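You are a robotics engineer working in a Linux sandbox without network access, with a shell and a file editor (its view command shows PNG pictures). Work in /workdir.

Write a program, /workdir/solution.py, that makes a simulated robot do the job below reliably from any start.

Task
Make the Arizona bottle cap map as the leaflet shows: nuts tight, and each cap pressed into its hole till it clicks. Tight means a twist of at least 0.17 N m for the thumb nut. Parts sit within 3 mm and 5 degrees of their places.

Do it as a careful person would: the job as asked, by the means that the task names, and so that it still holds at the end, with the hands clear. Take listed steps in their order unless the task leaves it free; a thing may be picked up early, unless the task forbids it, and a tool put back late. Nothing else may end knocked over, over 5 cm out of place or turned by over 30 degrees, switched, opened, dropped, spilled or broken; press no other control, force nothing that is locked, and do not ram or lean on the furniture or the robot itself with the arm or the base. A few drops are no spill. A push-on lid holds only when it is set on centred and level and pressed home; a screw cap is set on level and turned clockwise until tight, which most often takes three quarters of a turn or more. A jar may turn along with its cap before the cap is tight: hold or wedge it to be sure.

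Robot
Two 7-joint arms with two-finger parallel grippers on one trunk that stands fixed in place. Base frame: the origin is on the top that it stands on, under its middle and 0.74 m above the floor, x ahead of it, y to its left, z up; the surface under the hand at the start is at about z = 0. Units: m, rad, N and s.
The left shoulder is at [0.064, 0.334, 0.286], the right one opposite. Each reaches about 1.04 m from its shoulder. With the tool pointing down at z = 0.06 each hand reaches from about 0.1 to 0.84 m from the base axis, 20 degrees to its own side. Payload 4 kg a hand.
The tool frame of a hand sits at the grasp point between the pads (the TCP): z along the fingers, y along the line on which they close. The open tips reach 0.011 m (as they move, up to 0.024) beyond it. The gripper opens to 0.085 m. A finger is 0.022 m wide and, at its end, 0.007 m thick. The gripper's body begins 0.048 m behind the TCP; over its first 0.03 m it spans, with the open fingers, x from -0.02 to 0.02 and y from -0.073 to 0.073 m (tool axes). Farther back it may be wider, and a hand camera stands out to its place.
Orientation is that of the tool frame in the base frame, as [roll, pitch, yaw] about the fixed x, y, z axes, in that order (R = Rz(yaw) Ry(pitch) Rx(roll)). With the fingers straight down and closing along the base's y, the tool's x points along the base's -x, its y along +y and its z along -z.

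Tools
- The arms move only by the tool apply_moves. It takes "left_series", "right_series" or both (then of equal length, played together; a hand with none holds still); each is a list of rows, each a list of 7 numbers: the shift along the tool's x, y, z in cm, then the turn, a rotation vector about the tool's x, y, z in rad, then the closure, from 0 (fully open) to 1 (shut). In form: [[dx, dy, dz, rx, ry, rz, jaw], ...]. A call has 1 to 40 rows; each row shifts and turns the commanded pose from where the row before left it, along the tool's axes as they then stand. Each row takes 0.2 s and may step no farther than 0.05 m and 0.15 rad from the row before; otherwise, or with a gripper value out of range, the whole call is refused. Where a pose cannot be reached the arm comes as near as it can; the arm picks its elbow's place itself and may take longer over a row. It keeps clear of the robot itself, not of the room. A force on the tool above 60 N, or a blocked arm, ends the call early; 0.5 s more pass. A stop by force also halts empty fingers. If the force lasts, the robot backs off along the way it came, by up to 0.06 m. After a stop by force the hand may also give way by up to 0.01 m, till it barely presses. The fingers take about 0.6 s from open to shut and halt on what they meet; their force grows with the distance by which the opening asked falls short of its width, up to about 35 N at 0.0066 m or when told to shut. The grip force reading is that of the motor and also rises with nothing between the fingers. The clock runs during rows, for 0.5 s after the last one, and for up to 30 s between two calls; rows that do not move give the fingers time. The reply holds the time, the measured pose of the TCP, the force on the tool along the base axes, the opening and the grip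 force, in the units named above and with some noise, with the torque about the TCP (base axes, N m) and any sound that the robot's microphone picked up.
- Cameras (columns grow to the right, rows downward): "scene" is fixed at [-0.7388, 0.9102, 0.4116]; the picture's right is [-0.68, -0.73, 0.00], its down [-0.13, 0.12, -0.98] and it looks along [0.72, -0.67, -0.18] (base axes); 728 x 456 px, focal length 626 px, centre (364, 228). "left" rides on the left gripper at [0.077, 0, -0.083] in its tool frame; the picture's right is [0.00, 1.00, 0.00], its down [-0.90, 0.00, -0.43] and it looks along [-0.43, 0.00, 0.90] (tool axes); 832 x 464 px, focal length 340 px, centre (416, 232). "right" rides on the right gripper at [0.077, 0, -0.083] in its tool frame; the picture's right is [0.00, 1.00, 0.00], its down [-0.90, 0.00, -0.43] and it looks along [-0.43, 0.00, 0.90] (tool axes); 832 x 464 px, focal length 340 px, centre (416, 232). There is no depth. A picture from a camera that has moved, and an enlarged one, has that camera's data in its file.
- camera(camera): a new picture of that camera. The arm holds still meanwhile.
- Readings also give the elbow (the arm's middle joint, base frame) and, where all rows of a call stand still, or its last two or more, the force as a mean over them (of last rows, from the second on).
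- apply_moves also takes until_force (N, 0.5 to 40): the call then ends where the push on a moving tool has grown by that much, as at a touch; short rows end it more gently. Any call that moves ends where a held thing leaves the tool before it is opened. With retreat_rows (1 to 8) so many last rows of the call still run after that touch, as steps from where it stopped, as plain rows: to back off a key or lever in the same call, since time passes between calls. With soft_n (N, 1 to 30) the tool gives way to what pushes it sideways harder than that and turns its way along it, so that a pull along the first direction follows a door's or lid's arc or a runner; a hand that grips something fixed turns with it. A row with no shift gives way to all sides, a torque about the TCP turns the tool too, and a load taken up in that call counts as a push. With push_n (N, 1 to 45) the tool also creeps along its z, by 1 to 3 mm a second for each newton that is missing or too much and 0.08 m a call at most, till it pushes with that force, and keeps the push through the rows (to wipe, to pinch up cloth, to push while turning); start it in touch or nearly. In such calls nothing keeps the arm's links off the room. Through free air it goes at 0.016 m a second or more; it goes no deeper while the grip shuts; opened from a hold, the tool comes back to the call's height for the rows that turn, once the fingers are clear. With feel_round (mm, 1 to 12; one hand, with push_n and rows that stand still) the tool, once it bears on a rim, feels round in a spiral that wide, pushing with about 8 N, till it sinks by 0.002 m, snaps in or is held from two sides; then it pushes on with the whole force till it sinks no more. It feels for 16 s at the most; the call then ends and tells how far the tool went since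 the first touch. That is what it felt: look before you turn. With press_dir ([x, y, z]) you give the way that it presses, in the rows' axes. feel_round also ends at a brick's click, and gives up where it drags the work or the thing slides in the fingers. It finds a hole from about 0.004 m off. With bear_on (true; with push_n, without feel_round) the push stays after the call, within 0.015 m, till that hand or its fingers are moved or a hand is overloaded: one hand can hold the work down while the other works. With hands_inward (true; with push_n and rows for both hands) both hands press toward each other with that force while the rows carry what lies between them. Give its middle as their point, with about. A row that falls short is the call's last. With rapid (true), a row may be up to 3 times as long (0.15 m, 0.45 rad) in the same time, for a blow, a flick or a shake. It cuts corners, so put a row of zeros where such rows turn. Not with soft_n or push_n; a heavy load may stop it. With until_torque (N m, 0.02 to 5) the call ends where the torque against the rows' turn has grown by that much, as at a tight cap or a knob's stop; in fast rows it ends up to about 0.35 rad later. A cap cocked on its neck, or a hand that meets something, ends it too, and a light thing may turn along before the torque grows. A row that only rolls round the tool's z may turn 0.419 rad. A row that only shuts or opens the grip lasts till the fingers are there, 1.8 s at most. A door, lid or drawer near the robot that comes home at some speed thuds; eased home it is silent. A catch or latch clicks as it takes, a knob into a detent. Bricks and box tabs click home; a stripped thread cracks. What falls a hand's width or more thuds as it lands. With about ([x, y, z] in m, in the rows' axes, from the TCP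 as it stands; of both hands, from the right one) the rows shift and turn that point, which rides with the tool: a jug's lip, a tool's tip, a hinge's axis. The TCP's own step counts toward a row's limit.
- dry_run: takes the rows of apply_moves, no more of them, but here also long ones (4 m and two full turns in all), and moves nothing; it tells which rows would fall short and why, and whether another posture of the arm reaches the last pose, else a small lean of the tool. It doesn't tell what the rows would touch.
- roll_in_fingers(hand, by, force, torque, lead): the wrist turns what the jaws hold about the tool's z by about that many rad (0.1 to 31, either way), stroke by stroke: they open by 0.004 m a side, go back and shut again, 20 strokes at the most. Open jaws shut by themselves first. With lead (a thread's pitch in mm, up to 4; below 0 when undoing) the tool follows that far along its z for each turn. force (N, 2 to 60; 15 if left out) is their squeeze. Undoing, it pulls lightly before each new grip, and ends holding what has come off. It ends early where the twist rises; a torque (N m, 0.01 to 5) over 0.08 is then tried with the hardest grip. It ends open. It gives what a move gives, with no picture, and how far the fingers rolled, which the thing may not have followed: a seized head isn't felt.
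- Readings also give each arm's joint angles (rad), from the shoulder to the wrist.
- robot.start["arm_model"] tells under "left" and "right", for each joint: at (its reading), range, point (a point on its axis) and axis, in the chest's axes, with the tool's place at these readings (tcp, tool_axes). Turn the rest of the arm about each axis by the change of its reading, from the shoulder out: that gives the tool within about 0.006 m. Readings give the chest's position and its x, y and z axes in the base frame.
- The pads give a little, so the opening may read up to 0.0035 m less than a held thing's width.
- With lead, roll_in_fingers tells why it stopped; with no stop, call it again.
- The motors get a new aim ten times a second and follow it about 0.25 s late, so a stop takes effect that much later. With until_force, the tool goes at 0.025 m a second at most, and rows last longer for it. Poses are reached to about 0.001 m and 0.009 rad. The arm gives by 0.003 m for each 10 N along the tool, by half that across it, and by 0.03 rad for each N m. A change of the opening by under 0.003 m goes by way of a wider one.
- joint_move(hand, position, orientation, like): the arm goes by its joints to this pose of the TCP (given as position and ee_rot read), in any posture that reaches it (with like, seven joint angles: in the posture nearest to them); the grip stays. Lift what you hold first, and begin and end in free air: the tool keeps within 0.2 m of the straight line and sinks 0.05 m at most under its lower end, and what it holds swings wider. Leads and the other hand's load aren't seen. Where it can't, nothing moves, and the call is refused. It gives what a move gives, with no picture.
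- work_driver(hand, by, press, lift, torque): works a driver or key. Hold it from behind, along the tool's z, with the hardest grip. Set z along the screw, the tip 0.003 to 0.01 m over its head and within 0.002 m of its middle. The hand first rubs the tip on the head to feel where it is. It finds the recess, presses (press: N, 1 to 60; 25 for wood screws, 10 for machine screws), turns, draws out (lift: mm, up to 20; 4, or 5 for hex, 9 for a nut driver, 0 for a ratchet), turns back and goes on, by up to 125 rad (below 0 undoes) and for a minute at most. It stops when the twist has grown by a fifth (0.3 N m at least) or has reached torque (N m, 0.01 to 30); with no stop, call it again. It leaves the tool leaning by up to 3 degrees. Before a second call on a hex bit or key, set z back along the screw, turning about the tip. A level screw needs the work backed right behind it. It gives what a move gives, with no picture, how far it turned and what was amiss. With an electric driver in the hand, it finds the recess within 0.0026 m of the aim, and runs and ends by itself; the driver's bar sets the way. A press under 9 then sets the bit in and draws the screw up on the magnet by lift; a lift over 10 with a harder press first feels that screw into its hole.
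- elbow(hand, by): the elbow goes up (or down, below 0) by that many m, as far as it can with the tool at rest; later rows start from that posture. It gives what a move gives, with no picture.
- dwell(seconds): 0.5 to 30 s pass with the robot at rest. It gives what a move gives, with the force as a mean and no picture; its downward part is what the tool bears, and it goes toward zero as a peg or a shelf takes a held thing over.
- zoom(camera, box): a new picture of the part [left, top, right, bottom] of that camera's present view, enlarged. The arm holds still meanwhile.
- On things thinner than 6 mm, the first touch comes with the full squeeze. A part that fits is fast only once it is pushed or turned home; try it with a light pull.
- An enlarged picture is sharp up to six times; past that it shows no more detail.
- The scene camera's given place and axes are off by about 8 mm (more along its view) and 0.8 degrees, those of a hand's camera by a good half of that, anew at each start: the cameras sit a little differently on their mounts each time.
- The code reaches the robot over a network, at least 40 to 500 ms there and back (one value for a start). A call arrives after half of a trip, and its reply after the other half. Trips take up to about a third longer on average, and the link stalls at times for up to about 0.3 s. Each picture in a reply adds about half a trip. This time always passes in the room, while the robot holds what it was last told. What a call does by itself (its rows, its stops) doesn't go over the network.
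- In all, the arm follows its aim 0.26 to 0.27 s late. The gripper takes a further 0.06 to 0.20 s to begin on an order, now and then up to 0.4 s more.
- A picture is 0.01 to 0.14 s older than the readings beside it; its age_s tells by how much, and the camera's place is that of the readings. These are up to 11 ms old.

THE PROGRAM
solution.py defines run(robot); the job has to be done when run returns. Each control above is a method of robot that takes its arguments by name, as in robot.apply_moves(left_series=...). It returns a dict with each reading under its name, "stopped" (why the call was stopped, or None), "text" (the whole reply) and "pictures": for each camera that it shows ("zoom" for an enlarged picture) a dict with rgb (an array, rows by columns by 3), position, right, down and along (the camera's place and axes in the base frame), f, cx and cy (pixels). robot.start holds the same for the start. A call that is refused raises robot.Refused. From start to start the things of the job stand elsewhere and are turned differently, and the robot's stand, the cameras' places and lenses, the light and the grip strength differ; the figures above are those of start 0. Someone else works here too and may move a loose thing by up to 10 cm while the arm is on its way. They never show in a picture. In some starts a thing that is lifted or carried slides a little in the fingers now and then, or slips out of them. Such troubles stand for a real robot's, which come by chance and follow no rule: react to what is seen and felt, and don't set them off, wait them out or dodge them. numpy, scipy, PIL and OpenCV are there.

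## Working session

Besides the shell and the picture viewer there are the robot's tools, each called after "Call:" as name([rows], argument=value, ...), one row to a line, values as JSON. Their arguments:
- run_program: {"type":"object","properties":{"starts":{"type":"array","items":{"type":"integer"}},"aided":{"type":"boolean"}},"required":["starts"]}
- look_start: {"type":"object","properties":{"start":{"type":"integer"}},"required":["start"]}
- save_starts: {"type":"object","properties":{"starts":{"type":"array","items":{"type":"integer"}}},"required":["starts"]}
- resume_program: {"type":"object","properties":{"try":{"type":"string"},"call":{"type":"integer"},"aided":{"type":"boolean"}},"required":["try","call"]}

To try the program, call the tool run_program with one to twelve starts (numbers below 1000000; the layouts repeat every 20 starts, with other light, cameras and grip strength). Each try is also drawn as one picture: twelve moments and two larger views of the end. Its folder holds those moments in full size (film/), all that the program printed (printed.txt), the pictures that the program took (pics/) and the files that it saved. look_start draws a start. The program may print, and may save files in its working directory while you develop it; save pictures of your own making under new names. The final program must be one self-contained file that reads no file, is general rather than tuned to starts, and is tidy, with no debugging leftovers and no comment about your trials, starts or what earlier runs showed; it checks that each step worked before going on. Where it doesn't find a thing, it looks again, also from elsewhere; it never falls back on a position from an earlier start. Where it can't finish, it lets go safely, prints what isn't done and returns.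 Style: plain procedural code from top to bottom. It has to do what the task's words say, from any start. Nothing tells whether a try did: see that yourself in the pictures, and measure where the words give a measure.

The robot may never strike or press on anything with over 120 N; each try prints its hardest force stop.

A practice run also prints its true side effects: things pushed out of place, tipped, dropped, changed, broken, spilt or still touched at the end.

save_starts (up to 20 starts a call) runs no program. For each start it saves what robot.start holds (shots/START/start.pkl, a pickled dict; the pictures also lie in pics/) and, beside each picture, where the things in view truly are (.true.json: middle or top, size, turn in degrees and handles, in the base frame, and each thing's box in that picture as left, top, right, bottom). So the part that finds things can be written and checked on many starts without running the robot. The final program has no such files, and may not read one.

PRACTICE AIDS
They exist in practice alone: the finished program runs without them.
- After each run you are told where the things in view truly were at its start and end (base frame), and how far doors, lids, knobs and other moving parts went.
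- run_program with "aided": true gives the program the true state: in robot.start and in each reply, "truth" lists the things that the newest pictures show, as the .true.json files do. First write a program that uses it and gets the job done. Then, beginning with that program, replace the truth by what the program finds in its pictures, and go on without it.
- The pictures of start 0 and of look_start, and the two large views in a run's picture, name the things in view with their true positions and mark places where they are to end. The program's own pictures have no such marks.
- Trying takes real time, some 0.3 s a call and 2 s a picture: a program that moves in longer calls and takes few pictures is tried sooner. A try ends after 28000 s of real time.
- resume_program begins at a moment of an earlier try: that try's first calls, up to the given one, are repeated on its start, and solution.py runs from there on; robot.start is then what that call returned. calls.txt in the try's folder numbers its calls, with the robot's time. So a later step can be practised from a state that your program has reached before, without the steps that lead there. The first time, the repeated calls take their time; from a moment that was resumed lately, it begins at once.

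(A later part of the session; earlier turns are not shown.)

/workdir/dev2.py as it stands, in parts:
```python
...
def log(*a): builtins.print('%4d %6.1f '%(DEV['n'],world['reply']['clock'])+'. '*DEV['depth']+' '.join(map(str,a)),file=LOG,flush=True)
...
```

```bash
cd /workdir && cat > lv.sh <<'E'
#!/bin/bash
# lv.sh dir from to : log lines by call number, without the roll strokes
awk -v a=${2:-0} -v b=${3:-99999} '$1>=a && $1<=b' /workdir/runs/$1/log.txt | grep -v '\. \.   ! .* g [0-9]\+\.[0-9]  $' | sed 's/  */ /g; s/\[ /[/g; s/ \]/]/g; s/ \. \./ ../; s/0\.\([0-9]\)/.\1/g' | cut -c1-${W:-190}
E
chmod +x lv.sh; ./lv.sh 026_start3 430 720
```

```text
 440 835.7 .. ! l z .0712 F [1.7, .5, .2] Mz .05 w .0249 g 9.6 stopped in row 11 (left hand): the torque grew by the amount asked; the commanded pose is now the measured one 
 444 843.6 .. ! l z .0716 F [-.1, 1.5, .2] Mz -.12 w .0248 g 33.1 stopped in row 8 (left hand): the torque grew by the amount asked; the commanded pose is now the measured one 
 445 849.3 . < screw_down -> True 
 448 852.0 . = fit_board [V448] [.3366 .1188 -1.6907] .0380 -> [[.3363 .1187 -1.6888],.6662] 
 454 86.5 . = touch left [.4269 .0246 .053] 3 -> .0528 
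 455 861.8 > fit_cap red 5
 455 861.8 . = best_grip red [.3499 .1573 .039] -> plan(left .05 lean 0 side 30 tcp [.4147 -.2052 .0384]) 
 458 866.6 . = identify V458 [.4147 -.2052 .0211] .0220 [red] [0. 0. 1.] -> red([.4149 -.2053 .0212] .49) 
 468 876.6 . ! l z .0379 F [.3, -.2, .2] Mz -.06 w .0305 g 12.7 
 470 88.5 . = pick red([.4149 -.2053 .0212] .49) plan(left .05 lean 0 side 30 tcp [.4149 -.2053 .0385]) -> True 
 472 884.6 . = fit_board [V472] [.3363 .1187 -1.6888] .0380 -> [[.336 .119 -1.6887],.6283] 
 477 888.7 . = refit_held -> None held(red [-.0008 -.0002 .0174] ax [-.021 -.012 -1.])
 482 896.3 . = lower [.3496 .1576 .039] .0180 2 .3000 -> .0051 
 485 898.5 . = seen_on_seat left red 5 -> cap([.3504 .1571 .039] .65) 
 491 903.6 . ! l z .0657 F [.3, -.1, 2.6] Mz -.02 w .0 g 22.9 stopped in row 18 (left hand): the force on the tool changed by as much as was asked; the commanded pose now l ['heard: snap']
 491 907.9 . = touch left [.3496 .1576 .0421] 18 -> .0416 
 492 909.2 > fit_cap red 2
 492 909.2 . = best_grip red [.3962 .1522 .039] -> plan(left .05 lean 0 side 60 tcp [.4788 -.0812 .0384]) 
 495 914.1 . = identify V495 [.4788 -.0812 .0211] .0220 [red] [0. 0. 1.] -> red([.4788 -.0817 .0212] .51) 
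 505 924.1 . ! l z .038 F [.1, -.4, -.1] Mz .0 w .0315 g 15.9 
 507 928.4 . = pick red([.4788 -.0817 .0212] .51) plan(left .05 lean 0 side 60 tcp [.4788 -.0817 .0385]) -> True 
 509 931.3 . = fit_board [V509] [.336 .119 -1.6887] .0380 -> [[.3364 .1187 -1.6869],.6142] 
 514 935.4 . = refit_held -> None held(red [.0004 .0001 .0176] ax [-.016 .003 -1.])
 519 943.3 . = lower [.3965 .1521 .039] .0180 2 .3000 -> .0047 
 522 945.5 . = seen_on_seat left red 2 -> cap([.3957 .1521 .039] .62) 
 528 95.7 . ! l z .0654 F [-.5, .0, 2.2] Mz -.02 w .0001 g 23.3 stopped in row 19 (left hand): the force on the tool changed by as much as was asked; the commanded pose now l ['heard: snap']
 528 955.0 . = touch left [.3965 .1521 .0421] 18 -> .0413 
 529 956.3 > fit_cap yellow 0
 529 956.3 . = best_grip yellow [.4339 .1205 .039] -> plan(left .06 lean 0 side 45 tcp [.4788 -.1432 .0384]) 
 532 961.5 . = identify V532 [.4788 -.1432 .0211] .0220 [yellow] [0. 0. 1.] -> yellow([.4791 -.1432 .0212] .46) 
 542 971.6 . ! l z .0393 F [-1.0, .5, .2] Mz -.01 w .0314 g 12.9 
 544 975.5 . = pick yellow([.4791 -.1432 .0212] .46) plan(left .06 lean 0 side 45 tcp [.4791 -.1432 .0385]) -> True 
 545 975.5 . ! l z .1236 F [-1.0, 1.0, -.5] Mz .03 w .0264 g .0 stopped (left hand): the held thing left the tool; the commanded pose is now the measured one 
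 545 978.4 PRINT yellow 1: the yellow slipped out of the left hand
 545 978.4 > back_off [.4339 .1205 .039]
 545 978.4 > locate_map
 547 98.2 . = fit_board [V547] [.3364 .1187 -1.6869] .0380 -> [[.3359 .1188 -1.6884],.6429] 
 547 98.2 > fit_cap yellow 0
 547 98.2 . > inspect [[.4451 .1022 .044]] .0450
 549 982.3 .. = identify V549 [.4451 .1022 .044] .0450 [yellow] -> None 
 551 984.0 . > inspect A8 .0150
 552 984.0 .. = identify V552 [.46 .076 .0274] .0150 [yellow] -> None 
 553 984.0 .. = identify V553 [.466 .122 .0267] .0150 [yellow] -> None 
 555 987.5 .. = identify V555 [.5 -.056 .014] .0150 [yellow] -> None 
 556 987.5 .. = identify V556 [.454 .032 .0285] .0150 [yellow] -> None 
 558 991.6 .. = identify V558 [.202 .084 .0302] .0150 [yellow] -> None 
 560 994.1 .. = identify V560 [.268 -.054 .0128] .0150 [yellow] -> None 
 561 994.1 .. = identify V561 [.196 .046 .0296] .0150 [yellow] -> None 
 563 998.4 .. = identify V563 [.534 .298 .009] .0150 [yellow] -> None 
 563 998.4 . > inspect A11 .0450
 564 998.4 .. = identify V564 [.4451 .2222 .026] .0450 [yellow] -> None 
 566 1001.0 .. = identify V566 [.4451 .1622 .044] .0450 [yellow] -> None 
 567 1001.0 .. = identify V567 [.3851 .1622 .044] .0450 [yellow] -> None 
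 568 1001.0 .. = identify V568 [.3251 .1022 .044] .0450 [yellow] -> None 
 570 1003.9 .. = identify V570 [.3851 .1022 .044] .0450 [yellow] -> None 
 571 1003.9 .. = identify V571 [.5051 .1022 .006] .0450 [yellow] -> None 
 572 1003.9 .. = identify V572 [.5051 .1622 .006] .0450 [yellow] -> None 
 574 1007.1 .. = identify V574 [.4451 .0422 .044] .0450 [yellow] -> yellow([.4206 .0612 .0411] .50) 
 574 1007.1 . = best_grip yellow [.4334 .1204 .039] -> plan(left .01 lean 0 side 105 tcp [.4206 .0612 .0644]) 
 577 101.9 . = identify V577 [.4206 .0612 .0411] .0220 [yellow] [0. 0. 1.] -> yellow([.4203 .0613 .0411] .45) 
 583 1019.6 . = pick yellow([.4203 .0613 .0411] .45) plan(left .01 lean 0 side 105 tcp [.4203 .0613 .0644]) -> False 
 583 1019.6 . = best_grip yellow [.4334 .1204 .039] -> plan(left .00 lean 0 side 105 tcp [.4203 .0613 .0644]) 
 586 1021.8 . = identify V586 [.4203 .0613 .0411] .0220 [yellow] [0. 0. 1.] -> yellow([.4204 .0612 .0411] .46) 
 596 1031.9 . ! l z .0655 F [.4, .0, 3.2] Mz .01 w .0249 g 4.4 
 597 1033.0 . ! l z .0705 F [-.6, .0, .6] Mz .02 w .0233 g .1 stopped in row 4 (left hand): the held thing left the tool; the commanded pose is now the measured one 
 599 1036.8 . = pick yellow([.4204 .0612 .0411] .46) plan(left .00 lean 0 side 105 tcp [.4204 .0612 .0644]) -> False 
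 599 1036.8 . = best_grip yellow [.4334 .1204 .039] -> plan(left .00 lean 0 side 105 tcp [.4204 .0612 .0644]) 
 602 1039.0 . = identify V602 [.4204 .0612 .0411] .0220 [yellow] [0. 0. 1.] -> yellow([.4202 .0611 .0411] .45) 
 609 1046.3 . ! l z .0644 F [-.1, -.3, 1.1] Mz .01 w .026 g 9.0 
 610 1047.6 . ! l z .0676 F [-.4, .2, .2] Mz .0 w .0231 g .1 stopped in row 3 (left hand): the held thing left the tool; the commanded pose is now the measured one 
 612 1051.5 . = pick yellow([.4202 .0611 .0411] .45) plan(left .00 lean 0 side 105 tcp [.4202 .0611 .0644]) -> False 
 612 1051.5 . = best_grip yellow [.4334 .1204 .039] -> plan(left .00 lean 0 side 105 tcp [.4202 .0611 .0644]) 
 615 1053.7 . = identify V615 [.4202 .0611 .0411] .0220 [yellow] [0. 0. 1.] -> yellow([.4201 .0613 .0411] .45) 
 622 1061.0 . ! l z .0651 F [-.3, -.1, 2.0] Mz -.01 w .025 g 5.6 
 623 1062.4 . ! l z .0695 F [.0, .1, .4] Mz .02 w .0231 g .2 stopped in row 4 (left hand): the held thing left the tool; the commanded pose is now the measured one 
 625 1066.2 . = pick yellow([.4201 .0613 .0411] .45) plan(left .00 lean 0 side 105 tcp [.4201 .0613 .0644]) -> False 
 625 1066.2 . = best_grip yellow [.4334 .1204 .039] -> plan(left .00 lean 0 side 105 tcp [.4201 .0613 .0644]) 
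 628 1068.5 . = identify V628 [.4201 .0613 .0411] .0220 [yellow] [0. 0. 1.] -> yellow([.42 .0617 .0411] .45) 
 638 1078.5 . ! l z .0647 F [.8, -.8, 1.1] Mz .01 w .0257 g 9.0 
 639 1079.6 . ! l z .0673 F [-.3, .0, .0] Mz -.03 w .0234 g .1 stopped in row 3 (left hand): the held thing left the tool; the commanded pose is now the measured one 
 641 1083.3 . = pick yellow([.42 .0617 .0411] .45) plan(left .00 lean 0 side 105 tcp [.42 .0617 .0644]) -> False 
 641 1083.3 . = best_grip yellow [.4334 .1204 .039] -> plan(left .00 lean 0 side 105 tcp [.42 .0617 .0644]) 
 644 1085.5 . = identify V644 [.42 .0617 .0411] .0220 [yellow] [0. 0. 1.] -> yellow([.4198 .0619 .0411] .45) 
 651 1092.9 . ! l z .0657 F [-.4, -.2, 3.1] Mz .0 w .0246 g 4.7 
 653 1096.6 . = pick yellow([.4198 .0619 .0411] .45) plan(left .00 lean 0 side 105 tcp [.4198 .0619 .0644]) -> False 
 653 1096.6 . = best_grip yellow [.4334 .1204 .039] -> plan(left .00 lean 0 side 105 tcp [.4198 .0619 .0644]) 
 656 1098.8 . = identify V656 [.4198 .0619 .0411] .0220 [yellow] [0. 0. 1.] -> yellow([.4203 .0615 .0411] .45) 
 666 1108.8 . ! l z .0653 F [-1.0, .7, 2.8] Mz .02 w .0253 g 4.3 
 667 1109.9 . ! l z .0697 F [.7, .0, .4] Mz .0 w .0236 g .1 stopped in row 4 (left hand): the held thing left the tool; the commanded pose is now the measured one 
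 669 1113.6 . = pick yellow([.4203 .0615 .0411] .45) plan(left .00 lean 0 side 105 tcp [.4203 .0615 .0644]) -> False 
 669 1113.6 . = best_grip yellow [.4334 .1204 .039] -> plan(left .00 lean 0 side 105 tcp [.4203 .0615 .0644]) 
 672 1115.8 . = identify V672 [.4203 .0615 .0411] .0220 [yellow] [0. 0. 1.] -> yellow([.4202 .0613 .0411] .47) 
 682 1125.8 . ! l z .0654 F [-.5, 1.6, 2.7] Mz .01 w .0254 g 4.1 
 683 1127.1 . ! l z .0694 F [.1, .0, -.8] Mz .02 w .0235 g .0 stopped in row 4 (left hand): the held thing left the tool; the commanded pose is now the measured one 
 685 1131.1 . = pick yellow([.4202 .0613 .0411] .47) plan(left .00 lean 0 side 105 tcp [.4202 .0613 .0644]) -> False 
 685 1131.1 . = best_grip yellow [.4334 .1204 .039] -> plan(left .00 lean 0 side 105 tcp [.4202 .0613 .0644]) 
 688 1133.3 . = identify V688 [.4202 .0613 .0411] .0220 [yellow] [0. 0. 1.] -> yellow([.4203 .0612 .0411] .47) 
 695 114.6 . ! l z .0656 F [-1.6, .2, 2.2] Mz .02 w .0247 g 3.5 
 696 1142.1 . ! l z .069 F [.7, .4, .5] Mz -.01 w .0231 g .1 stopped in row 4 (left hand): the held thing left the tool; the commanded pose is now the measured one 
 698 1146.1 . = pick yellow([.4203 .0612 .0411] .47) plan(left .00 lean 0 side 105 tcp [.4203 .0612 .0644]) -> False 
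 698 1146.1 . = best_grip yellow [.4334 .1204 .039] -> plan(left .00 lean 0 side 105 tcp [.4203 .0612 .0644]) 
 701 1148.4 . = identify V701 [.4203 .0612 .0411] .0220 [yellow] [0. 0. 1.] -> yellow([.4214 .0619 .0411] .43) 
 711 1158.6 . ! l z .0657 F [-.4, -.1, 2.2] Mz .02 w .0245 g 3.1 
 713 1162.1 . = pick yellow([.4214 .0619 .0411] .43) plan(left .00 lean 0 side 105 tcp [.4214 .0619 .0644]) -> False 
 713 1162.1 . = best_grip yellow [.4334 .1204 .039] -> plan(left .00 lean 0 side 105 tcp [.4214 .0619 .0644]) 
 716 1164.3 . = identify V716 [.4214 .0619 .0411] .0220 [yellow] [0. 0. 1.] -> yellow([.4219 .0626 .0411] .42) 
```

```bash
cd /workdir && ./lv.sh 026_start5 30 200 | head -60; ./lv.sh 026_start12 30 240 | grep -v 'fit_board\|find_stud' | head -60; ./lv.sh 026_start17 50 300 | grep -v 'fit_board\|find_stud'| head -60
```

```text
 32 121.2 .. = fit_mount left L7 -> True {'right': array([.0053, -.0005, .0063, .0046, .0022, .0013]), 'left': array([.0011, -.0041, -.0045, .011 , -.0033, .0016])}
 32 121.2 . = list_caps L13 -> None Counter({'blue': 5, 'red': 4, 'yellow': 3, 'white': 1})
 32 121.2 . > inspect A25 .0150
 33 121.2 .. = identify V33 [.254 -.132 .019] .0150 [spacer,nut] -> nut([.253 -.1316 .0175] .75) 
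 35 128.4 .. = identify V35 [.522 -.298 .009] .0150 [spacer,nut] -> nut([.5222 -.2979 .0075] .67) 
 37 131.6 .. = identify V37 [.154 -.1 .009] .0150 [spacer,nut] -> nut([.1534 -.1006 .0075] .68) 
 38 131.6 .. = identify V38 [.216 -.06 .0154] .0150 [spacer] -> None 
 40 134.8 .. = identify V40 [.312 -.27 .019] .0150 [spacer] -> spacer([.3129 -.2701 .016] .50) 
 41 134.8 .. = identify V41 [.216 -.344 .0165] .0150 [spacer] -> None 
 42 134.8 .. = identify V42 [.262 -.402 .009] .0150 [spacer] -> spacer([.2629 -.401 .006] .52) 
 44 138.1 .. = identify V44 [.488 -.132 .009] .0150 [spacer] -> None 
 45 138.1 .. = identify V45 [.488 -.098 .009] .0150 [spacer] -> None 
 46 138.1 .. = identify V46 [.586 -.182 .009] .0150 [spacer] -> spacer([.5865 -.1817 .006] .50) 
 46 138.1 . > locate_map
 48 142.0 .. = fit_board [V48] [.3326 .1185 -1.5708] .0200 -> [[.3311 .1152 -1.583],.7226] 
 52 144.5 .. = fit_board [V49,V50,V52] [.3311 .1152 -1.583] .0470 [.0030,.0015,.0008,.0005] -> [[.3302 .1144 -1.5837],.5494] 
 52 144.5 > fit_spacer spacer 0
 52 144.5 . = best_grip spacer [.4319 .1692 .026] -> plan(left .07 lean 0 side -30 tcp [.3129 -.2701 .0368]) 
 55 15.4 . = identify V55 [.3129 -.2701 .016] .0220 [spacer] [0. 0. 1.] -> spacer([.3128 -.27 .016] .56) 
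 65 16.5 . ! l z .0368 F [.3, .0, .3] Mz -.03 w .018 g 2.9 
 67 164.4 . = pick spacer([.3128 -.27 .016] .56) plan(left .07 lean 0 side -30 tcp [.3128 -.27 .0368]) -> True 
 69 167.9 . = find_stud left 0 -> None [.3303 .1141 -1.5837]
 72 17.1 . = refit_held -> None held(spacer [.0004 .0001 .0213] ax [.008 .001 -1.])
 77 182.2 . = lower [.432 .1689 .026] .0340 5 .2000 -> -.0007 
 80 184.6 . = seen_on_seat left spacer 0 -> spacer([.4322 .1697 .026] .43) 
 80 184.6 > fit_spacer spacer 2
 80 184.6 . = best_grip spacer [.234 .0935 .026] -> plan(left .31 lean 15 side -75 tcp [.2618 -.3971 .0288] INDIRECT) 
 83 192.9 . = identify V83 [.2629 -.401 .006] .0220 [spacer] [0. 0. 1.] -> spacer([.2624 -.4011 .006] .52) 
 93 203.0 . ! l z .0287 F [.4, .3, .5] Mz -.01 w .0182 g 21.0 
 95 207.1 . = pick spacer([.2624 -.4011 .006] .52) plan(left .31 lean 15 side -75 tcp [.2613 -.3972 .0288] INDIRECT) -> True 
 95 207.1 . > set_down [.234 .0935 .026]
 96 207.1 .. = refit_held -> None held(spacer [-.0017 .0001 .0225] ax [.289 .013 -.957])
 96 207.1 .. = plan_set_down held(spacer [-.0017 .0001 .0225] ax [.289 .013 -.957]) [.234 .0935 .026] -> plan(left 2.33 lean 13 side -60 tcp [.5133 -.2319 .0288]) 
 104 224.1 . = best_grip spacer [.234 .0935 .026] -> plan(right .07 lean 0 side 0 tcp [.515 -.235 .0268]) 
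 109 236.6 . = identify V109 [.515 -.235 .006] .0220 [spacer] [0. 0. 1.] -> spacer([.5154 -.2348 .006] .60) 
 118 245.8 . ! r z .027 F [-.2, .7, .5] Mz .0 w .0167 g 2.4 
 120 249.8 . = pick spacer([.5154 -.2348 .006] .60) plan(right .07 lean 0 side 0 tcp [.5154 -.2348 .0268]) -> True 
 123 254.4 . = find_stud right 2 -> None [.3304 .114 -1.5837]
 128 258.3 . = refit_held -> None held(spacer [-.001 .0001 .0201] ax [.01 -.002 -1.])
 133 27.6 . = lower [.2342 .0933 .026] .0340 5 .2000 -> -.0005 
 136 273.5 . = seen_on_seat right spacer 2 -> spacer([.2345 .094 .026] .40) 
 136 273.5 > fit_spacer spacer 1
 136 273.5 . = best_grip spacer [.4304 .0299 .026] -> plan(right .63 lean -30 side -90 tcp [.5865 -.1882 .029] INDIRECT) 
 140 283.3 . = identify V140 [.5865 -.1817 .006] .0220 [spacer] [0. 0. 1.] -> spacer([.5862 -.1815 .006] .58) 
 147 29.8 . ! r z .0291 F [.3, .6, .3] Mz .0 w .0179 g 2.7 
 149 294.8 . = pick spacer([.5862 -.1815 .006] .58) plan(right .63 lean -30 side -90 tcp [.5862 -.188 .029] INDIRECT) -> True 
 149 294.8 . > set_down [.4304 .0299 .026]
 150 294.8 .. = refit_held -> None held(spacer [.0048 0. .0235] ax [-.492 .002 -.871])
 150 294.8 .. = plan_set_down held(spacer [.0048 0. .0235] ax [-.492 .002 -.871]) [.4304 .0299 .026] -> plan(right 2.33 lean -24 side 60 tcp [.3075 .1143 .0503]) 
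 152 302.9 .. ! r z .1929 F [-4.8, 6.3, -2.9] Mz .14 w .0 g 17.6 stopped (right hand): the held thing left the tool; the commanded pose is now the measured one ['heard: thud']
 152 305.2 PRINT spacer 2: the spacer slipped out of the right hand
 152 305.2 > back_off [.4304 .0299 .026]
 152 305.2 > locate_map
 154 307.9 . = fit_board [V154] [.3304 .114 -1.5837] .0200 -> [[.332 .1149 -1.5952],.5492] 
 158 31.4 . = fit_board [V155,V156,V158] [.332 .1149 -1.5952] .0470 [.0030,.0015,.0008,.0005] -> [[.3303 .1142 -1.585],.5483] 
 158 31.4 > fit_spacer spacer 1
 158 31.4 . > inspect [[.4685 -.0509 .006]] .0450
 160 313.1 .. = identify V160 [.4685 -.0509 .006] .0450 [spacer] -> spacer([.495 -.083 .009][-1. .03 .03] .30) 
 160 313.1 PRINT spacer 2: no hand can get at a spacer part
 160 313.1 > back_off [.4301 .03 .026]
 30 105.4 .. = fit_mount left L6 -> True {'right': array([.0001, .0014, .0003, -.0039, .0093, .0034]), 'left': array([.0019, .0001, -.0039, .0052, .0009, -.0014])}
 30 105.4 . = list_caps L12 -> None Counter({'blue': 5, 'red': 4, 'yellow': 3, 'white': 1})
 30 105.4 . > inspect A25 .0150
 32 113.6 .. = identify V32 [.138 -.252 .009] .0150 [spacer,nut] -> nut([.1377 -.252 .0075] .79) 
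 33 113.6 .. = identify V33 [.158 -.332 .009] .0150 [spacer,nut] -> spacer([.159 -.33 .006] .55) 
 35 119.1 .. = identify V35 [.516 -.308 .009] .0150 [spacer,nut] -> nut([.5148 -.3081 .0075] .66) 
 36 119.1 .. = identify V36 [.45 -.44 .0171] .0150 [spacer,nut] -> None 
 38 122.3 .. = identify V38 [.194 -.324 .009] .0150 [spacer,nut] -> nut([.1926 -.3264 .0124][1. -0. .09] .46) 
 39 122.3 .. = identify V39 [.274 -.502 .009] .0150 [spacer] -> spacer([.2731 -.5005 .006] .43) 
 40 122.3 .. = identify V40 [.216 -.446 .0165] .0150 [spacer] -> spacer([.2135 -.4397 .019][1. .01 -0.] .30) 
 40 122.3 . > locate_map
 48 131.8 > fit_spacer spacer 0
 48 131.8 . = best_grip spacer [.4266 .0468 .026] -> plan(right .80 lean 0 side -75 tcp [.2731 -.5005 .0268]) 
 52 142.9 . = identify V52 [.2731 -.5005 .006] .0220 [spacer] [0. 0. 1.] -> spacer([.2742 -.5004 .006] .64) 
 62 152.3 . ! r z .0262 F [-.4, -.2, -.3] Mz .01 w .0173 g 34.4 
 64 156.1 . = pick spacer([.2742 -.5004 .006] .64) plan(right .80 lean 0 side -75 tcp [.2742 -.5004 .0268]) -> True 
 68 161.6 . = refit_held -> None held(spacer [.0002 -.0002 .0208] ax [.004 0. -1.])
 73 173.4 . = lower [.4269 .0468 .026] .0340 5 .2000 -> -.0003 
 76 175.7 . = seen_on_seat right spacer 0 -> spacer([.4265 .0459 .026] .42) 
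 76 175.7 > fit_spacer spacer 2
 76 175.7 . = best_grip spacer [.2229 -.0107 .026] -> plan(right .58 lean -30 side 0 tcp [.22 -.4397 .039] INDIRECT) 
 79 184.4 . = identify V79 [.2135 -.4397 .019] .0220 [spacer] [1. .0053 -.0033] -> None 
 79 184.4 . > inspect [[.2135 -.4397 .016]] .0450
 81 186.9 .. = identify V81 [.2135 -.4397 .016] .0450 [spacer] -> None 
 83 188.8 . > inspect A8 .0150
 84 188.8 .. = identify V84 [.216 -.45 .0154] .0150 [spacer] -> None 
 86 192.0 .. = identify V86 [.46 -.33 .011] .0150 [spacer] -> None 
 88 194.5 .. = identify V88 [.406 -.156 .0133] .0150 [spacer] -> None 
 89 194.5 .. = identify V89 [.42 -.198 .0197] .0150 [spacer] -> None 
 91 196.9 .. = identify V91 [.266 -.126 .0125] .0150 [spacer] -> None 
 92 196.9 .. = identify V92 [.242 -.124 .0119] .0150 [spacer] -> None 
 93 196.9 .. = identify V93 [.286 -.128 .0125] .0150 [spacer] -> None 
 94 196.9 .. = identify V94 [.356 -.136 .0117] .0150 [spacer] -> None 
 94 196.9 . > inspect A12 .0450
 96 203.0 .. = identify V96 [.2135 -.4997 .006] .0450 [spacer] -> None 
 97 203.0 .. = identify V97 [.2735 -.4397 .016] .0450 [spacer] -> None 
 98 203.0 .. = identify V98 [.2735 -.4997 .006] .0450 [spacer] -> None 
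 99 203.0 .. = identify V99 [.2135 -.5597 .006] .0450 [spacer] -> None 
 100 203.0 .. = identify V100 [.3335 -.4397 .016] .0450 [spacer] -> None 
 102 207.2 .. = identify V102 [.1535 -.4397 .006] .0450 [spacer] -> None 
 103 207.2 .. = identify V103 [.2135 -.3797 .016] .0450 [spacer] -> None 
 104 207.2 .. = identify V104 [.1535 -.4997 .006] .0450 [spacer] -> None 
 105 207.2 .. = identify V105 [.2735 -.3797 .016] .0450 [spacer] -> None 
 107 21.7 .. = identify V107 [.1535 -.3797 .006] .0450 [spacer] -> None 
 108 21.7 .. = identify V108 [.0935 -.4397 .006] .0450 [spacer] -> None 
 109 21.7 .. = identify V109 [.2135 -.3197 .016] .0450 [spacer] -> None 
 109 21.7 . > overview
 122 257.2 . < overview -> [V112,V114,V116,V120,V122] 
 122 257.2 . > inspect A20 .0150
 124 261.2 .. = identify V124 [.216 -.446 .0165] .0150 [spacer] -> spacer([.2149 -.4427 .019][1. -.01 -.01] .30) 
 124 261.2 . = best_grip spacer [.2229 -.0107 .026] -> plan(right .60 lean -30 side -1 tcp [.2215 -.4428 .039] INDIRECT) 
 127 271.1 . = identify V127 [.2149 -.4427 .019] .0220 [spacer] [.9999 -.0107 -.0068] -> None 
 127 271.1 . > inspect [[.2149 -.4427 .016]] .0450
 129 273.6 .. = identify V129 [.2149 -.4427 .016] .0450 [spacer] -> None 
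 131 275.3 . > inspect A8 .0150
 132 275.3 .. = identify V132 [.216 -.45 .0154] .0150 [spacer] -> None 
 134 278.5 .. = identify V134 [.462 -.332 .0102] .0150 [spacer] -> None 
 136 281.0 .. = identify V136 [.406 -.158 .0147] .0150 [spacer] -> None 
 137 281.0 .. = identify V137 [.42 -.2 .0194] .0150 [spacer] -> None 
 139 283.5 .. = identify V139 [.246 -.124 .0123] .0150 [spacer] -> None 
 51 135.2 > fit_spacer spacer 1
 51 135.2 . = best_grip spacer [.2334 .1387 .026] -> plan(left .03 lean 0 side 180 tcp [.2673 -.1956 .0368]) 
 54 14.5 . = identify V54 [.2673 -.1956 .016] .0220 [spacer] [0. 0. 1.] -> spacer([.2668 -.1956 .016] .51) 
 64 15.8 . ! l z .0373 F [1.0, 1.2, .8] Mz .0 w .0167 g 32.9 
 66 154.8 . = pick spacer([.2668 -.1956 .016] .51) plan(left .03 lean 0 side 180 tcp [.2668 -.1956 .0368]) -> True 
 73 161.9 . = refit_held -> None held(spacer [-.0022 -.0004 .0208] ax [-.004 -.007 -1.])
 78 173.5 . = lower [.2335 .1386 .026] .0340 5 .2000 -> .0005 
 81 175.8 . = seen_on_seat left spacer 1 -> spacer([.2342 .1386 .026] .41) 
 81 175.8 > fit_spacer spacer 2
 81 175.8 . = best_grip spacer [.4371 .1057 .026] -> plan(left .04 lean 0 side 180 tcp [.1946 -.131 .0268]) 
 84 18.4 . = identify V84 [.1946 -.131 .006] .0220 [spacer] [0. 0. 1.] -> spacer([.1949 -.1305 .006] .54) 
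 94 19.1 . ! l z .0277 F [-1.0, -.3, -.7] Mz -.01 w .0169 g 32.8 
 96 194.0 . = pick spacer([.1949 -.1305 .006] .54) plan(left .04 lean 0 side 180 tcp [.1949 -.1305 .0268]) -> True 
 103 20.4 . = refit_held -> None held(spacer [-.001 0. .0242] ax [-.008 .002 -1.])
 108 207.7 . = lower [.4369 .1059 .026] .0340 5 .2000 -> .0242 
 108 207.7 PRINT spacer 3: the spacer does not slide down its stud
 108 207.7 > back_off [.4369 .1059 .026]
 109 208.9 . > set_down [.4369 .1059 .026]
 110 208.9 .. = refit_held -> None held(spacer [-.0003 -0. .0236] ax [.005 .003 -1.])
 110 208.9 .. = plan_set_down held(spacer [-.0003 -0. .0236] ax [.005 .003 -1.]) [.4369 .1059 .026] -> plan(left 2.17 lean 0 side -105 tcp [.4399 .0648 .0497]) 
 118 222.9 > locate_map
 125 229.1 > fit_spacer spacer 2
 125 229.1 . = best_grip spacer [.4369 .1057 .026] -> plan(left .02 lean 0 side -60 tcp [.44 .065 .0468]) 
 128 232.6 . = identify V128 [.44 .065 .026] .0220 [spacer] [0. 0. 1.] -> spacer([.4398 .0632 .026] .54) 
 138 242.2 . ! l z .0463 F [.1, 1.1, .6] Mz .0 w .0162 g 32.6 
 140 246.2 . = pick spacer([.4398 .0632 .026] .54) plan(left .02 lean 0 side -60 tcp [.4398 .0632 .0468]) -> True 
 147 25.9 . = refit_held -> None held(spacer [-.0004 0. .0206] ax [.001 -.001 -1.])
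 152 262.8 . = lower [.4369 .1058 .026] .0340 5 .2000 -> -.0005 
 155 265.3 . = seen_on_seat left spacer 2 -> spacer([.4377 .105 .026] .42) 
 155 265.3 > fit_spacer spacer 0
 155 265.3 . = best_grip spacer [.2527 .001 .026] -> plan(right .51 lean -30 side 2 tcp [.2494 -.366 .029] INDIRECT) 
 159 275.4 . = identify V159 [.2428 -.3662 .009] .0220 [spacer] [-.9993 -.0365 -.0023] -> None 
 159 275.4 . > inspect [[.2428 -.3662 .006]] .0450
 161 278.1 .. = identify V161 [.2428 -.3662 .006] .0450 [spacer] -> spacer([.2426 -.3662 .009][1. .05 -0.] .46) 
 161 278.1 . = best_grip spacer [.2527 .001 .026] -> plan(right .46 lean -30 side 3 tcp [.2491 -.3659 .029] INDIRECT) 
 164 281.8 . = identify V164 [.2426 -.3662 .009] .0220 [spacer] [.9989 .0467 -.0012] -> None 
 164 281.8 . > inspect [[.2426 -.3662 .006]] .0450
 166 284.4 .. = identify V166 [.2426 -.3662 .006] .0450 [spacer] -> spacer([.2426 -.3663 .009][-1. -.04 0.] .45) 
 166 284.4 . = best_grip spacer [.2527 .001 .026] -> plan(right .46 lean -30 side 2 tcp [.2491 -.366 .029] INDIRECT) 
 169 288.1 . = identify V169 [.2426 -.3663 .009] .0220 [spacer] [-.9992 -.0397 .0046] -> None 
 169 288.1 . > inspect [[.2426 -.3663 .006]] .0450
 171 29.8 .. = identify V171 [.2426 -.3663 .006] .0450 [spacer] -> spacer([.2428 -.3662 .009][1. .04 -0.] .45) 
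 171 29.8 . = best_grip spacer [.2527 .001 .026] -> plan(right .46 lean -30 side 2 tcp [.2494 -.3659 .029] INDIRECT) 
 174 294.5 . = identify V174 [.2428 -.3662 .009] .0220 [spacer] [.9992 .0395 -.0002] -> None 
 174 294.5 . > inspect [[.2428 -.3662 .006]] .0450
 176 297.1 .. = identify V176 [.2428 -.3662 .006] .0450 [spacer] -> spacer([.2427 -.3662 .009][-1. -.05 0.] .45) 
 176 297.1 . = best_grip spacer [.2527 .001 .026] -> plan(right .46 lean -30 side 3 tcp [.2492 -.3659 .029] INDIRECT) 
 179 30.8 . = identify V179 [.2427 -.3662 .009] .0220 [spacer] [-.9989 -.0466 .001] -> None 
 179 30.8 . > inspect [[.2427 -.3662 .006]] .0450
 181 303.4 .. = identify V181 [.2427 -.3662 .006] .0450 [spacer] -> spacer([.2425 -.366 .009][-1. -.04 .01] .46) 
 181 303.4 . = best_grip spacer [.2527 .001 .026] -> plan(right .46 lean -30 side 2 tcp [.249 -.3658 .029] INDIRECT) 
 184 307.1 . = identify V184 [.2425 -.366 .009] .0220 [spacer] [-.9991 -.0422 .0057] -> None 
 184 307.1 . > inspect [[.2425 -.366 .006]] .0450
 186 309.7 .. = identify V186 [.2425 -.366 .006] .0450 [spacer] -> spacer([.2428 -.3662 .009][-1. -.05 -0.] .44) 
 186 309.7 . = best_grip spacer [.2527 .001 .026] -> plan(right .46 lean -30 side 3 tcp [.2493 -.3659 .029] INDIRECT) 
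 189 313.4 . = identify V189 [.2428 -.3662 .009] .0220 [spacer] [-.9987 -.0514 -.0021] -> None 
 189 313.4 . > inspect [[.2428 -.3662 .006]] .0450
 191 316.0 .. = identify V191 [.2428 -.3662 .006] .0450 [spacer] -> spacer([.2426 -.3664 .009][-1. -.04 -0.] .45) 
 191 316.0 . = best_grip spacer [.2527 .001 .026] -> plan(right .46 lean -30 side 3 tcp [.2491 -.3661 .029] INDIRECT) 
 194 319.7 . = identify V194 [.2426 -.3664 .009] .0220 [spacer] [-.999 -.045 -.0002] -> None 
```

```bash
cd /workdir && sed -i 's/s\/0\\.\\(\[0-9\]\\)/s\/\\b0\\.\\([0-9]\\)/' lv.sh && tail -1 lv.sh; tail -45 runs/022_start5/solution.py; cut -c1-170 runs/022_start5/log.txt | head -50;  tail -32 runs/023_start5/solution.py; cut -c1-170 runs/023_start5/log.txt | head -70
```

```text
awk -v a=${2:-0} -v b=${3:-99999} '$1>=a && $1<=b' /workdir/runs/$1/log.txt | grep -v '\. \.   ! .* g [0-9]\+\.[0-9]  $' | sed 's/  */ /g; s/\[ /[/g; s/ \]/]/g; s/ \. \./ ../; s/\b0\.\([0-9]\)/.\1/g' | cut -c1-${W:-190}
    set_jaws(h,0.040); show(h,'40')
    slide(h,tcp-0.011*UP,T,step=0.001,until_force=3); show(h,'in2')
    set_jaws(h,0); show(h,'shut'); held(h,'cu1')
    slide(h,tcp+0.04*UP,T,step=0.01); show(h,'up'); keep('cu2',snap(h)); pickle.dump(pose_of(h),open('cu2.pose','wb'))
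    s=least_squares(lambda p:(placed(p,STUDS)-STUD5).ravel(),[0.33,0.11,-1.57]); log('map pose',s.x,s.fun)
    T2=Rotation.from_rotvec(UP*(s.x[2]-pose[2])).as_matrix()@T
    tcp=placed(s.x,mid,STUD_TOP+0.006-0.011+tip_reach(0.04))
    slide(h,tcp+0.04*UP,T2); settle(h,tcp+0.004*UP,T2); show(h,'over'); keep('cu3',snap(h)); pickle.dump(pose_of(h),open('cu3.pose','wb'))
    slide(h,tcp-0.02*UP,T2,step=0.001,until_force=6); show(h,'down'); log('want z',tcp[2]-0.015)
    set_jaws(h,0.043); show(h,'open'); slide(h,pose_of(h)[0]+0.10*UP,step=0.02); show(h,'off'); keep('cu4',snap(h))
def resumed(robot):
    if 'arm_model' not in robot.start or 'left' not in robot.start.get('pictures',{}):
        st=dict(ST0); st.update({k:v for k,v in robot.start.items() if k!='pictures'}); robot.start=st
MAP=np.array([0.328,0.1153,np.radians(-91.2)])
def tr(h,at,rad=0.03):
    r=world['robot'].camera(camera=h); T=[t for t in r['truth'] if 'cap' in t['name'] and np.hypot(*(np.array(t['centre'][:2])-at[:2]))<rad]
    return T[0] if T else None
def brief(h): return 'z%.4f Fz%.1f w%.4f g%.1f'%(pose_of(h)[0][2],reading(h,'contact_force')[2],reading(h,'gripper_width'),reading(h,'grasp_force'))
def run(robot):
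    robot.start=dict(robot.start,pictures=ST0['pictures'])
    setup5(robot); world['blocks']['cutout']=(MAP,np.array([0.101,0.12]),0.038)
    world['asked opening'].update(left=0.04,right=0.03)
    h='left'
    part=P('cap',0.365,-0.143,0.0212); pl=plan_grip(h,part); T=pl['tool']; set_jaws(h,0.042); travel(h,pl['above'])
    c=np.array([0.365,-0.143]); rng=np.random.default_rng(0)
    for z in (0.0145,0.0155,0.0163):
      for w in (0.029,0.0275,0.026,0.024):
        T2=Rotation.from_rotvec(UP*rng.uniform(-.3,.3)).as_matrix()@T
        tcp=np.array([*c,z+0.0234]); settle(h,tcp+0.015*UP,T2); settle(h,tcp,T2); z0=pose_of(h)[0][2]-0.0234
        set_jaws(h,w); a=brief(h)
        slide(h,tcp+0.012*UP,T2); call('dwell',seconds=3); t=tr(h,c)
        log('peg z%.4f (%.4f) w%.4f:'%(z,z0,w),a,'|',brief(h),'over tips %.4f'%(t['centre'][2]-0.0032-pose_of(h)[0][2]+0.0234),'tilt',t['tilt'])
        slide(h,tcp,T2,step=0.002,until_force=2); set_jaws(h,0.042); c=np.array(tr(h,c)['centre'][:2])
    tcp=np.array([*c,0.0155+0.0234]); settle(h,tcp,T); set_jaws(h,0.027); slide(h,tcp+0.05*UP,T)
    c=np.array([0.16,-0.06]); slide(h,np.array([*c,0.09]),T); slide(h,np.array([*c,0.03]),T); slide(h,np.array([*c,0.02]),T,step=0.001,until_force=2); set_jaws(h,0.042)
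    slide(h,np.array([*c,0.04]),T); t=tr(h,c); log(t); c=np.array(t['centre'][:2])
    for z in (-0.001,0.0003,0.0012,0.0025):
      for w in (0.027,0.025,0.023,0.021,0.019):
        T2=Rotation.from_rotvec(UP*rng.uniform(-.3,.3)).as_matrix()@T
        tcp=np.array([*c,z+0.0237]); settle(h,tcp+0.015*UP,T2); slide(h,tcp,T2); slide(h,tcp,T2); z0=pose_of(h)[0][2]-0.0237
        set_jaws(h,w); a=brief(h)
        slide(h,tcp+0.008*UP,T2); call('dwell',seconds=3); t=tr(h,c)
        log('flat z%.4f (%.4f) w%.4f:'%(z,z0,w),a,'|',brief(h),'bottom %.4f'%(t['centre'][2]-0.0032),'tilt',t['tilt'],'yaw',t['yaw']-np.degrees(np.arctan2(T2[1,1],T2[0,1])).round())
        if t['centre'][2]>0.005: slide(h,tcp+0.002*UP,T2)
        set_jaws(h,0.042); c=np.array(tr(h,c)['centre'][:2])
peg z0.0145 (0.0143) w0.0290: z0.0377 Fz0.7 w0.0304 g2.5 | z0.0505 Fz0.0 w0.0304 g2.1 over tips 0.0037 tilt 0
peg z0.0145 (0.0143) w0.0275: z0.0376 Fz0.8 w0.0282 g0.4 | z0.0494 Fz-0.5 w0.0282 g0.4 over tips 0.0088 tilt 25
peg z0.0145 (0.0146) w0.0260: z0.0383 Fz-0.5 w0.0315 g10.2 | z0.0494 Fz0.6 w0.0315 g10.1 over tips 0.0048 tilt 7
peg z0.0145 (0.0138) w0.0240: z0.0372 Fz0.3 w0.0319 g16.5 | z0.0502 Fz0.1 w0.0319 g16.4 over tips 0.0040 tilt 1
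peg z0.0155 (0.0153) w0.0290: z0.0385 Fz0.8 w0.0314 g3.1 | z0.0514 Fz-0.3 w0.0314 g3.8 over tips 0.0028 tilt 1
peg z0.0155 (0.0157) w0.0275: z0.0390 Fz0.3 w0.0317 g8.5 | z0.0508 Fz-0.6 w0.0317 g7.6 over tips 0.0024 tilt 0
peg z0.0155 (0.0153) w0.0260: z0.0387 Fz-0.6 w0.0306 g8.5 | z0.0509 Fz-0.8 w0.0306 g7.5 over tips 0.0033 tilt 1
peg z0.0155 (0.0155) w0.0240: z0.0391 Fz0.6 w0.0271 g6.5 | z0.0511 Fz-0.3 w0.0271 g7.2 over tips 0.0061 tilt 25
peg z0.0163 (0.0163) w0.0290: z0.0398 Fz-0.2 w0.0314 g3.5 | z0.0521 Fz-0.2 w0.0292 g0.0 over tips -0.0109 tilt 0
peg z0.0163 (0.0162) w0.0275: z0.0405 Fz0.9 w0.0306 g5.2 | z0.0509 Fz0.2 w0.0272 g0.2 over tips -0.0097 tilt 0
peg z0.0163 (0.0170) w0.0260: z0.0407 Fz2.4 w0.0297 g7.7 | z0.0508 Fz0.1 w0.0287 g6.2 over tips 0.0004 tilt 9
peg z0.0163 (0.0164) w0.0240: z0.0392 Fz-0.9 w0.0278 g8.2 | z0.0517 Fz0.7 w0.0278 g7.7 over tips 0.0065 tilt 24
{'name': 'blue bottle cap', 'centre': [0.161, -0.061, 0.003], 'size': [0.032, 0.03, 0.006], 'yaw': 13.0, 'tilt': 0, 'foot_top_z': [0.0, 0.006]}
flat z-0.0010 (0.0001) w0.0270: z0.0245 Fz1.9 w0.0285 g2.5 | z0.0292 Fz-0.3 w0.0269 g0.1 bottom -0.0002 tilt 0 yaw -124.0
flat z-0.0010 (-0.0008) w0.0250: z0.0239 Fz3.4 w0.0286 g7.4 | z0.0290 Fz0.1 w0.0265 g2.8 bottom 0.0028 tilt 1 yaw -90.0
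flat z-0.0010 (-0.0012) w0.0230: z0.0261 Fz5.8 w0.0274 g7.8 | z0.0290 Fz3.2 w0.0235 g1.1 bottom -0.0002 tilt 0 yaw -125.0
flat z-0.0010 (-0.0003) w0.0210: z0.0286 Fz11.6 w0.0248 g6.9 | z0.0288 Fz7.9 w0.0243 g6.5 bottom -0.0002 tilt 0 yaw -104.0
flat z-0.0010 (-0.0015) w0.0190: z0.0253 Fz7.6 w0.0272 g19.0 | z0.0302 Fz7.4 w0.0179 g1.5 bottom -0.0002 tilt 0 yaw -125.0
flat z0.0003 (0.0005) w0.0270: z0.0249 Fz2.5 w0.0288 g3.7 | z0.0299 Fz-0.2 w0.0267 g0.0 bottom -0.0002 tilt 0 yaw -117.0
flat z0.0003 (0.0006) w0.0250: z0.0249 Fz3.0 w0.0288 g7.0 | z0.0318 Fz0.5 w0.0248 g0.0 bottom -0.0002 tilt 0 yaw -110.0
flat z0.0003 (-0.0002) w0.0230: z0.0260 Fz5.1 w0.0276 g8.9 | z0.0298 Fz0.2 w0.0228 g0.0 bottom -0.0002 tilt 0 yaw -124.0
flat z0.0003 (0.0011) w0.0210: z0.0286 Fz9.8 w0.0242 g6.2 | z0.0301 Fz4.1 w0.0209 g0.6 bottom -0.0002 tilt 0 yaw -113.0
flat z0.0003 (0.0006) w0.0190: z0.0289 Fz10.0 w0.0232 g7.8 | z0.0304 Fz-0.2 w0.0187 g0.0 bottom -0.0002 tilt 0 yaw -125.0
flat z0.0012 (0.0009) w0.0270: z0.0249 Fz0.3 w0.0292 g4.0 | z0.0322 Fz0.9 w0.0266 g0.0 bottom -0.0002 tilt 0 yaw -143.0
flat z0.0012 (0.0013) w0.0250: z0.0258 Fz3.1 w0.0281 g4.8 | z0.0311 Fz0.7 w0.0247 g0.1 bottom -0.0002 tilt 0 yaw -141.0
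flat z0.0012 (0.0014) w0.0230: z0.0269 Fz4.8 w0.0268 g7.2 | z0.0312 Fz-0.2 w0.0268 g7.2 bottom 0.0038 tilt 0 yaw -138.0
flat z0.0012 (0.0020) w0.0210: z0.0286 Fz6.3 w0.0242 g5.3 | z0.0301 Fz0.9 w0.0206 g0.1 bottom -0.0002 tilt 0 yaw -126.0
flat z0.0012 (0.0018) w0.0190: z0.0267 Fz4.5 w0.0275 g18.1 | z0.0308 Fz0.0 w0.0275 g18.3 bottom 0.0038 tilt 0 yaw -147.0
flat z0.0025 (0.0022) w0.0270: z0.0261 Fz0.6 w0.0276 g0.8 | z0.0341 Fz-0.1 w0.0276 g0.7 bottom 0.0078 tilt 0 yaw -148.0
flat z0.0025 (0.0023) w0.0250: z0.0272 Fz3.8 w0.0269 g3.4 | z0.0327 Fz-0.7 w0.0248 g0.1 bottom -0.0002 tilt 0 yaw -135.0
flat z0.0025 (0.0028) w0.0230: z0.0281 Fz4.6 w0.0249 g4.2 | z0.0319 Fz-0.5 w0.0228 g0.0 bottom -0.0002 tilt 0 yaw -128.0
flat z0.0025 (0.0031) w0.0210: z0.0295 Fz4.9 w0.0218 g2.4 | z0.0303 Fz0.2 w0.0208 g0.0 bottom -0.0002 tilt 0 yaw -125.0
flat z0.0025 (0.0027) w0.0190: z0.0269 Fz0.7 w0.0266 g16.6 | z0.0338 Fz0.3 w0.0266 g16.3 bottom 0.0068 tilt 0 yaw -115.0
    slide(h,tcp+0.04*UP,T2); settle(h,tcp+0.004*UP,T2); show(h,'over'); keep('cu3',snap(h)); pickle.dump(pose_of(h),open('cu3.pose','wb'))
    slide(h,tcp-0.02*UP,T2,step=0.001,until_force=6); show(h,'down'); log('want z',tcp[2]-0.015)
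    set_jaws(h,0.043); show(h,'open'); slide(h,pose_of(h)[0]+0.10*UP,step=0.02); show(h,'off'); keep('cu4',snap(h))
def resumed(robot):
    if 'arm_model' not in robot.start or 'left' not in robot.start.get('pictures',{}):
        st=dict(ST0); st.update({k:v for k,v in robot.start.items() if k!='pictures'}); robot.start=st
MAP=np.array([0.328,0.1153,np.radians(-91.2)])
def tr(h,at,rad=0.03):
    r=world['robot'].camera(camera=h); T=[t for t in r['truth'] if 'cap' in t['name'] and np.hypot(*(np.array(t['centre'][:2])-at[:2]))<rad]
    return T[0] if T else None
def brief(h): return 'tip%.4f Fz%.1f w%.4f g%.1f'%(pose_of(h)[0][2]-0.0238,reading(h,'contact_force')[2],reading(h,'gripper_width'),reading(h,'grasp_force'))
def run(robot):
    robot.start=dict(robot.start,pictures=ST0['pictures'])
    setup5(robot); world['blocks']['cutout']=(MAP,np.array([0.101,0.12]),0.038)
    world['asked opening'].update(left=0.04,right=0.03)
    h='left'
    part=P('cap',0.365,-0.143,0.0212); pl=plan_grip(h,part); T=pl['tool']; set_jaws(h,0.042); travel(h,pl['above'])
    c=np.array([0.365,-0.143]); rng=np.random.default_rng(1)
    tcp=np.array([*c,0.015+0.0234]); settle(h,tcp,T); set_jaws(h,0.027); slide(h,tcp+0.05*UP,T); log(brief(h))
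    c=np.array([0.16,-0.06]); slide(h,np.array([*c,0.09]),T); slide(h,np.array([*c,0.03]),T); slide(h,np.array([*c,0.02]),T,step=0.001,until_force=2); set_jaws(h,0.042)
    slide(h,np.array([*c,0.04]),T); t=tr(h,c); c=np.array(t['centre'][:2])
    for z in (0.0030,0.0040,0.0050):
      for w in (0.0255,0.0235,0.019):
       for rel in (0,9,18,27):
        side=np.radians(t['yaw']+rel); s0=np.arctan2(T[1,0],T[0,0]); side+=np.round((s0-side)/np.radians(36))*np.radians(36)
        T2=tool_axes(side)
        tcp=np.array([*c,z+0.0238]); settle(h,tcp,T2); z0=pose_of(h)[0][2]-0.0238
        set_jaws(h,w); a=brief(h)
        slide(h,tcp+0.012*UP,T2); call('dwell',seconds=1); t=tr(h,c)
        log('z%.4f w%.4f rel%2d:'%(z0,w,rel),a,'|',brief(h)[10:],'HELD' if t['centre'][2]>0.005 else '-',t['tilt'],'rel',(np.degrees(side)-t['yaw']).round()%36)
        if t['centre'][2]>0.005: slide(h,tcp+0.001*UP,T2)
        set_jaws(h,0.042); t=tr(h,c); c=np.array(t['centre'][:2])
tip0.0639 Fz-0.8 w0.0310 g6.7
z0.0031 w0.0255 rel 0: tip0.0032 Fz0.2 w0.0255 g1.3 | Fz-0.4 w0.0255 g1.2 HELD 0 rel 35.0
z0.0035 w0.0255 rel 9: tip0.0031 Fz0.1 w0.0271 g2.7 | Fz-0.8 w0.0258 g0.0 - 0 rel 6.0
z0.0026 w0.0255 rel18: tip0.0028 Fz0.8 w0.0274 g2.8 | Fz0.3 w0.0257 g0.1 - 0 rel 19.0
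z0.0020 w0.0255 rel27: tip0.0024 Fz0.7 w0.0274 g2.3 | Fz0.2 w0.0254 g0.1 - 0 rel 29.0
z0.0025 w0.0235 rel 0: tip0.0029 Fz0.2 w0.0258 g4.0 | Fz0.0 w0.0258 g4.3 HELD 0 rel 1.0
z0.0029 w0.0235 rel 9: tip0.0032 Fz0.2 w0.0267 g6.5 | Fz-0.3 w0.0234 g0.0 - 0 rel 7.0
z0.0031 w0.0235 rel18: tip0.0034 Fz-0.1 w0.0268 g6.2 | Fz-0.1 w0.0235 g0.1 - 0 rel 18.0
z0.0027 w0.0235 rel27: tip0.0030 Fz0.8 w0.0267 g5.5 | Fz0.0 w0.0267 g5.8 HELD 0 rel 27.0
z0.0029 w0.0190 rel 0: tip0.0060 Fz7.0 w0.0208 g2.8 | Fz-0.7 w0.0194 g0.0 - 0 rel 0.0
z0.0030 w0.0190 rel 9: tip0.0061 Fz6.0 w0.0204 g1.8 | Fz0.4 w0.0191 g0.1 - 0 rel 3.0
z0.0024 w0.0190 rel18: tip0.0064 Fz7.1 w0.0190 g0.0 | Fz0.2 w0.0190 g0.1 - 0 rel 17.0
z0.0022 w0.0190 rel27: tip0.0030 Fz0.8 w0.0270 g16.7 | Fz-0.2 w0.0270 g16.7 HELD 0 rel 28.0
z0.0038 w0.0255 rel 0: tip0.0037 Fz-0.3 w0.0257 g0.1 | Fz0.2 w0.0257 g0.0 - 0 rel 0.0
z0.0038 w0.0255 rel 9: tip0.0043 Fz1.0 w0.0258 g0.3 | Fz-0.5 w0.0255 g0.0 - 0 rel 8.0
z0.0042 w0.0255 rel18: tip0.0044 Fz0.5 w0.0259 g0.3 | Fz-0.3 w0.0258 g0.0 - 0 rel 18.0
z0.0040 w0.0255 rel27: tip0.0042 Fz1.2 w0.0258 g0.1 | Fz-0.4 w0.0258 g0.0 - 0 rel 27.0
z0.0038 w0.0235 rel 0: tip0.0043 Fz0.7 w0.0244 g1.3 | Fz-0.9 w0.0235 g0.1 - 0 rel 0.0
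z0.0043 w0.0235 rel 9: tip0.0060 Fz3.0 w0.0238 g0.0 | Fz-1.0 w0.0238 g0.1 - 0 rel 8.0
z0.0045 w0.0235 rel18: tip0.0049 Fz2.3 w0.0247 g1.8 | Fz0.6 w0.0236 g0.0 - 0 rel 18.0
z0.0045 w0.0235 rel27: tip0.0050 Fz1.4 w0.0245 g1.4 | Fz0.4 w0.0236 g0.1 - 0 rel 28.0
z0.0042 w0.0190 rel 0: tip0.0062 Fz4.7 w0.0184 g1.3 | Fz-0.1 w0.0188 g0.0 - 0 rel 0.0
z0.0044 w0.0190 rel 9: tip0.0064 Fz4.1 w0.0193 g0.8 | Fz0.1 w0.0184 g0.1 - 0 rel 8.0
z0.0036 w0.0190 rel18: tip0.0062 Fz6.5 w0.0193 g1.1 | Fz-0.3 w0.0189 g0.0 - 0 rel 18.0
z0.0040 w0.0190 rel27: tip0.0064 Fz5.8 w0.0192 g1.1 | Fz0.1 w0.0188 g0.0 - 0 rel 27.0
z0.0051 w0.0255 rel 0: tip0.0053 Fz-0.6 w0.0259 g0.1 | Fz0.4 w0.0259 g0.1 - 0 rel 0.0
z0.0054 w0.0255 rel 9: tip0.0053 Fz-0.6 w0.0256 g0.0 | Fz-0.1 w0.0259 g0.0 - 0 rel 9.0
z0.0054 w0.0255 rel18: tip0.0053 Fz0.1 w0.0256 g0.0 | Fz-0.3 w0.0262 g0.1 - 0 rel 18.0
z0.0046 w0.0255 rel27: tip0.0046 Fz0.4 w0.0258 g0.0 | Fz0.1 w0.0258 g0.0 - 0 rel 27.0
z0.0044 w0.0235 rel 0: tip0.0049 Fz-0.3 w0.0257 g1.9 | Fz-0.2 w0.0237 g0.1 - 0 rel 0.0
z0.0046 w0.0235 rel 9: tip0.0062 Fz2.3 w0.0216 g0.5 | Fz0.4 w0.0231 g0.0 - 0 rel 9.0
z0.0055 w0.0235 rel18: tip0.0059 Fz1.1 w0.0237 g0.4 | Fz-0.5 w0.0232 g0.1 - 0 rel 18.0
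z0.0049 w0.0235 rel27: tip0.0053 Fz1.5 w0.0239 g1.0 | Fz-0.5 w0.0234 g0.1 - 0 rel 28.0
z0.0052 w0.0190 rel 0: tip0.0063 Fz3.6 w0.0196 g0.3 | Fz-0.4 w0.0193 g0.1 - 0 rel 0.0
z0.0050 w0.0190 rel 9: tip0.0065 Fz4.1 w0.0192 g0.5 | Fz-0.1 w0.0192 g0.0 - 0 rel 8.0
z0.0043 w0.0190 rel18: tip0.0064 Fz4.9 w0.0198 g0.7 | Fz1.1 w0.0192 g0.0 - 0 rel 18.0
z0.0054 w0.0190 rel27: tip0.0063 Fz2.7 w0.0194 g0.1 | Fz1.4 w0.0194 g0.1 - 0 rel 27.0
```

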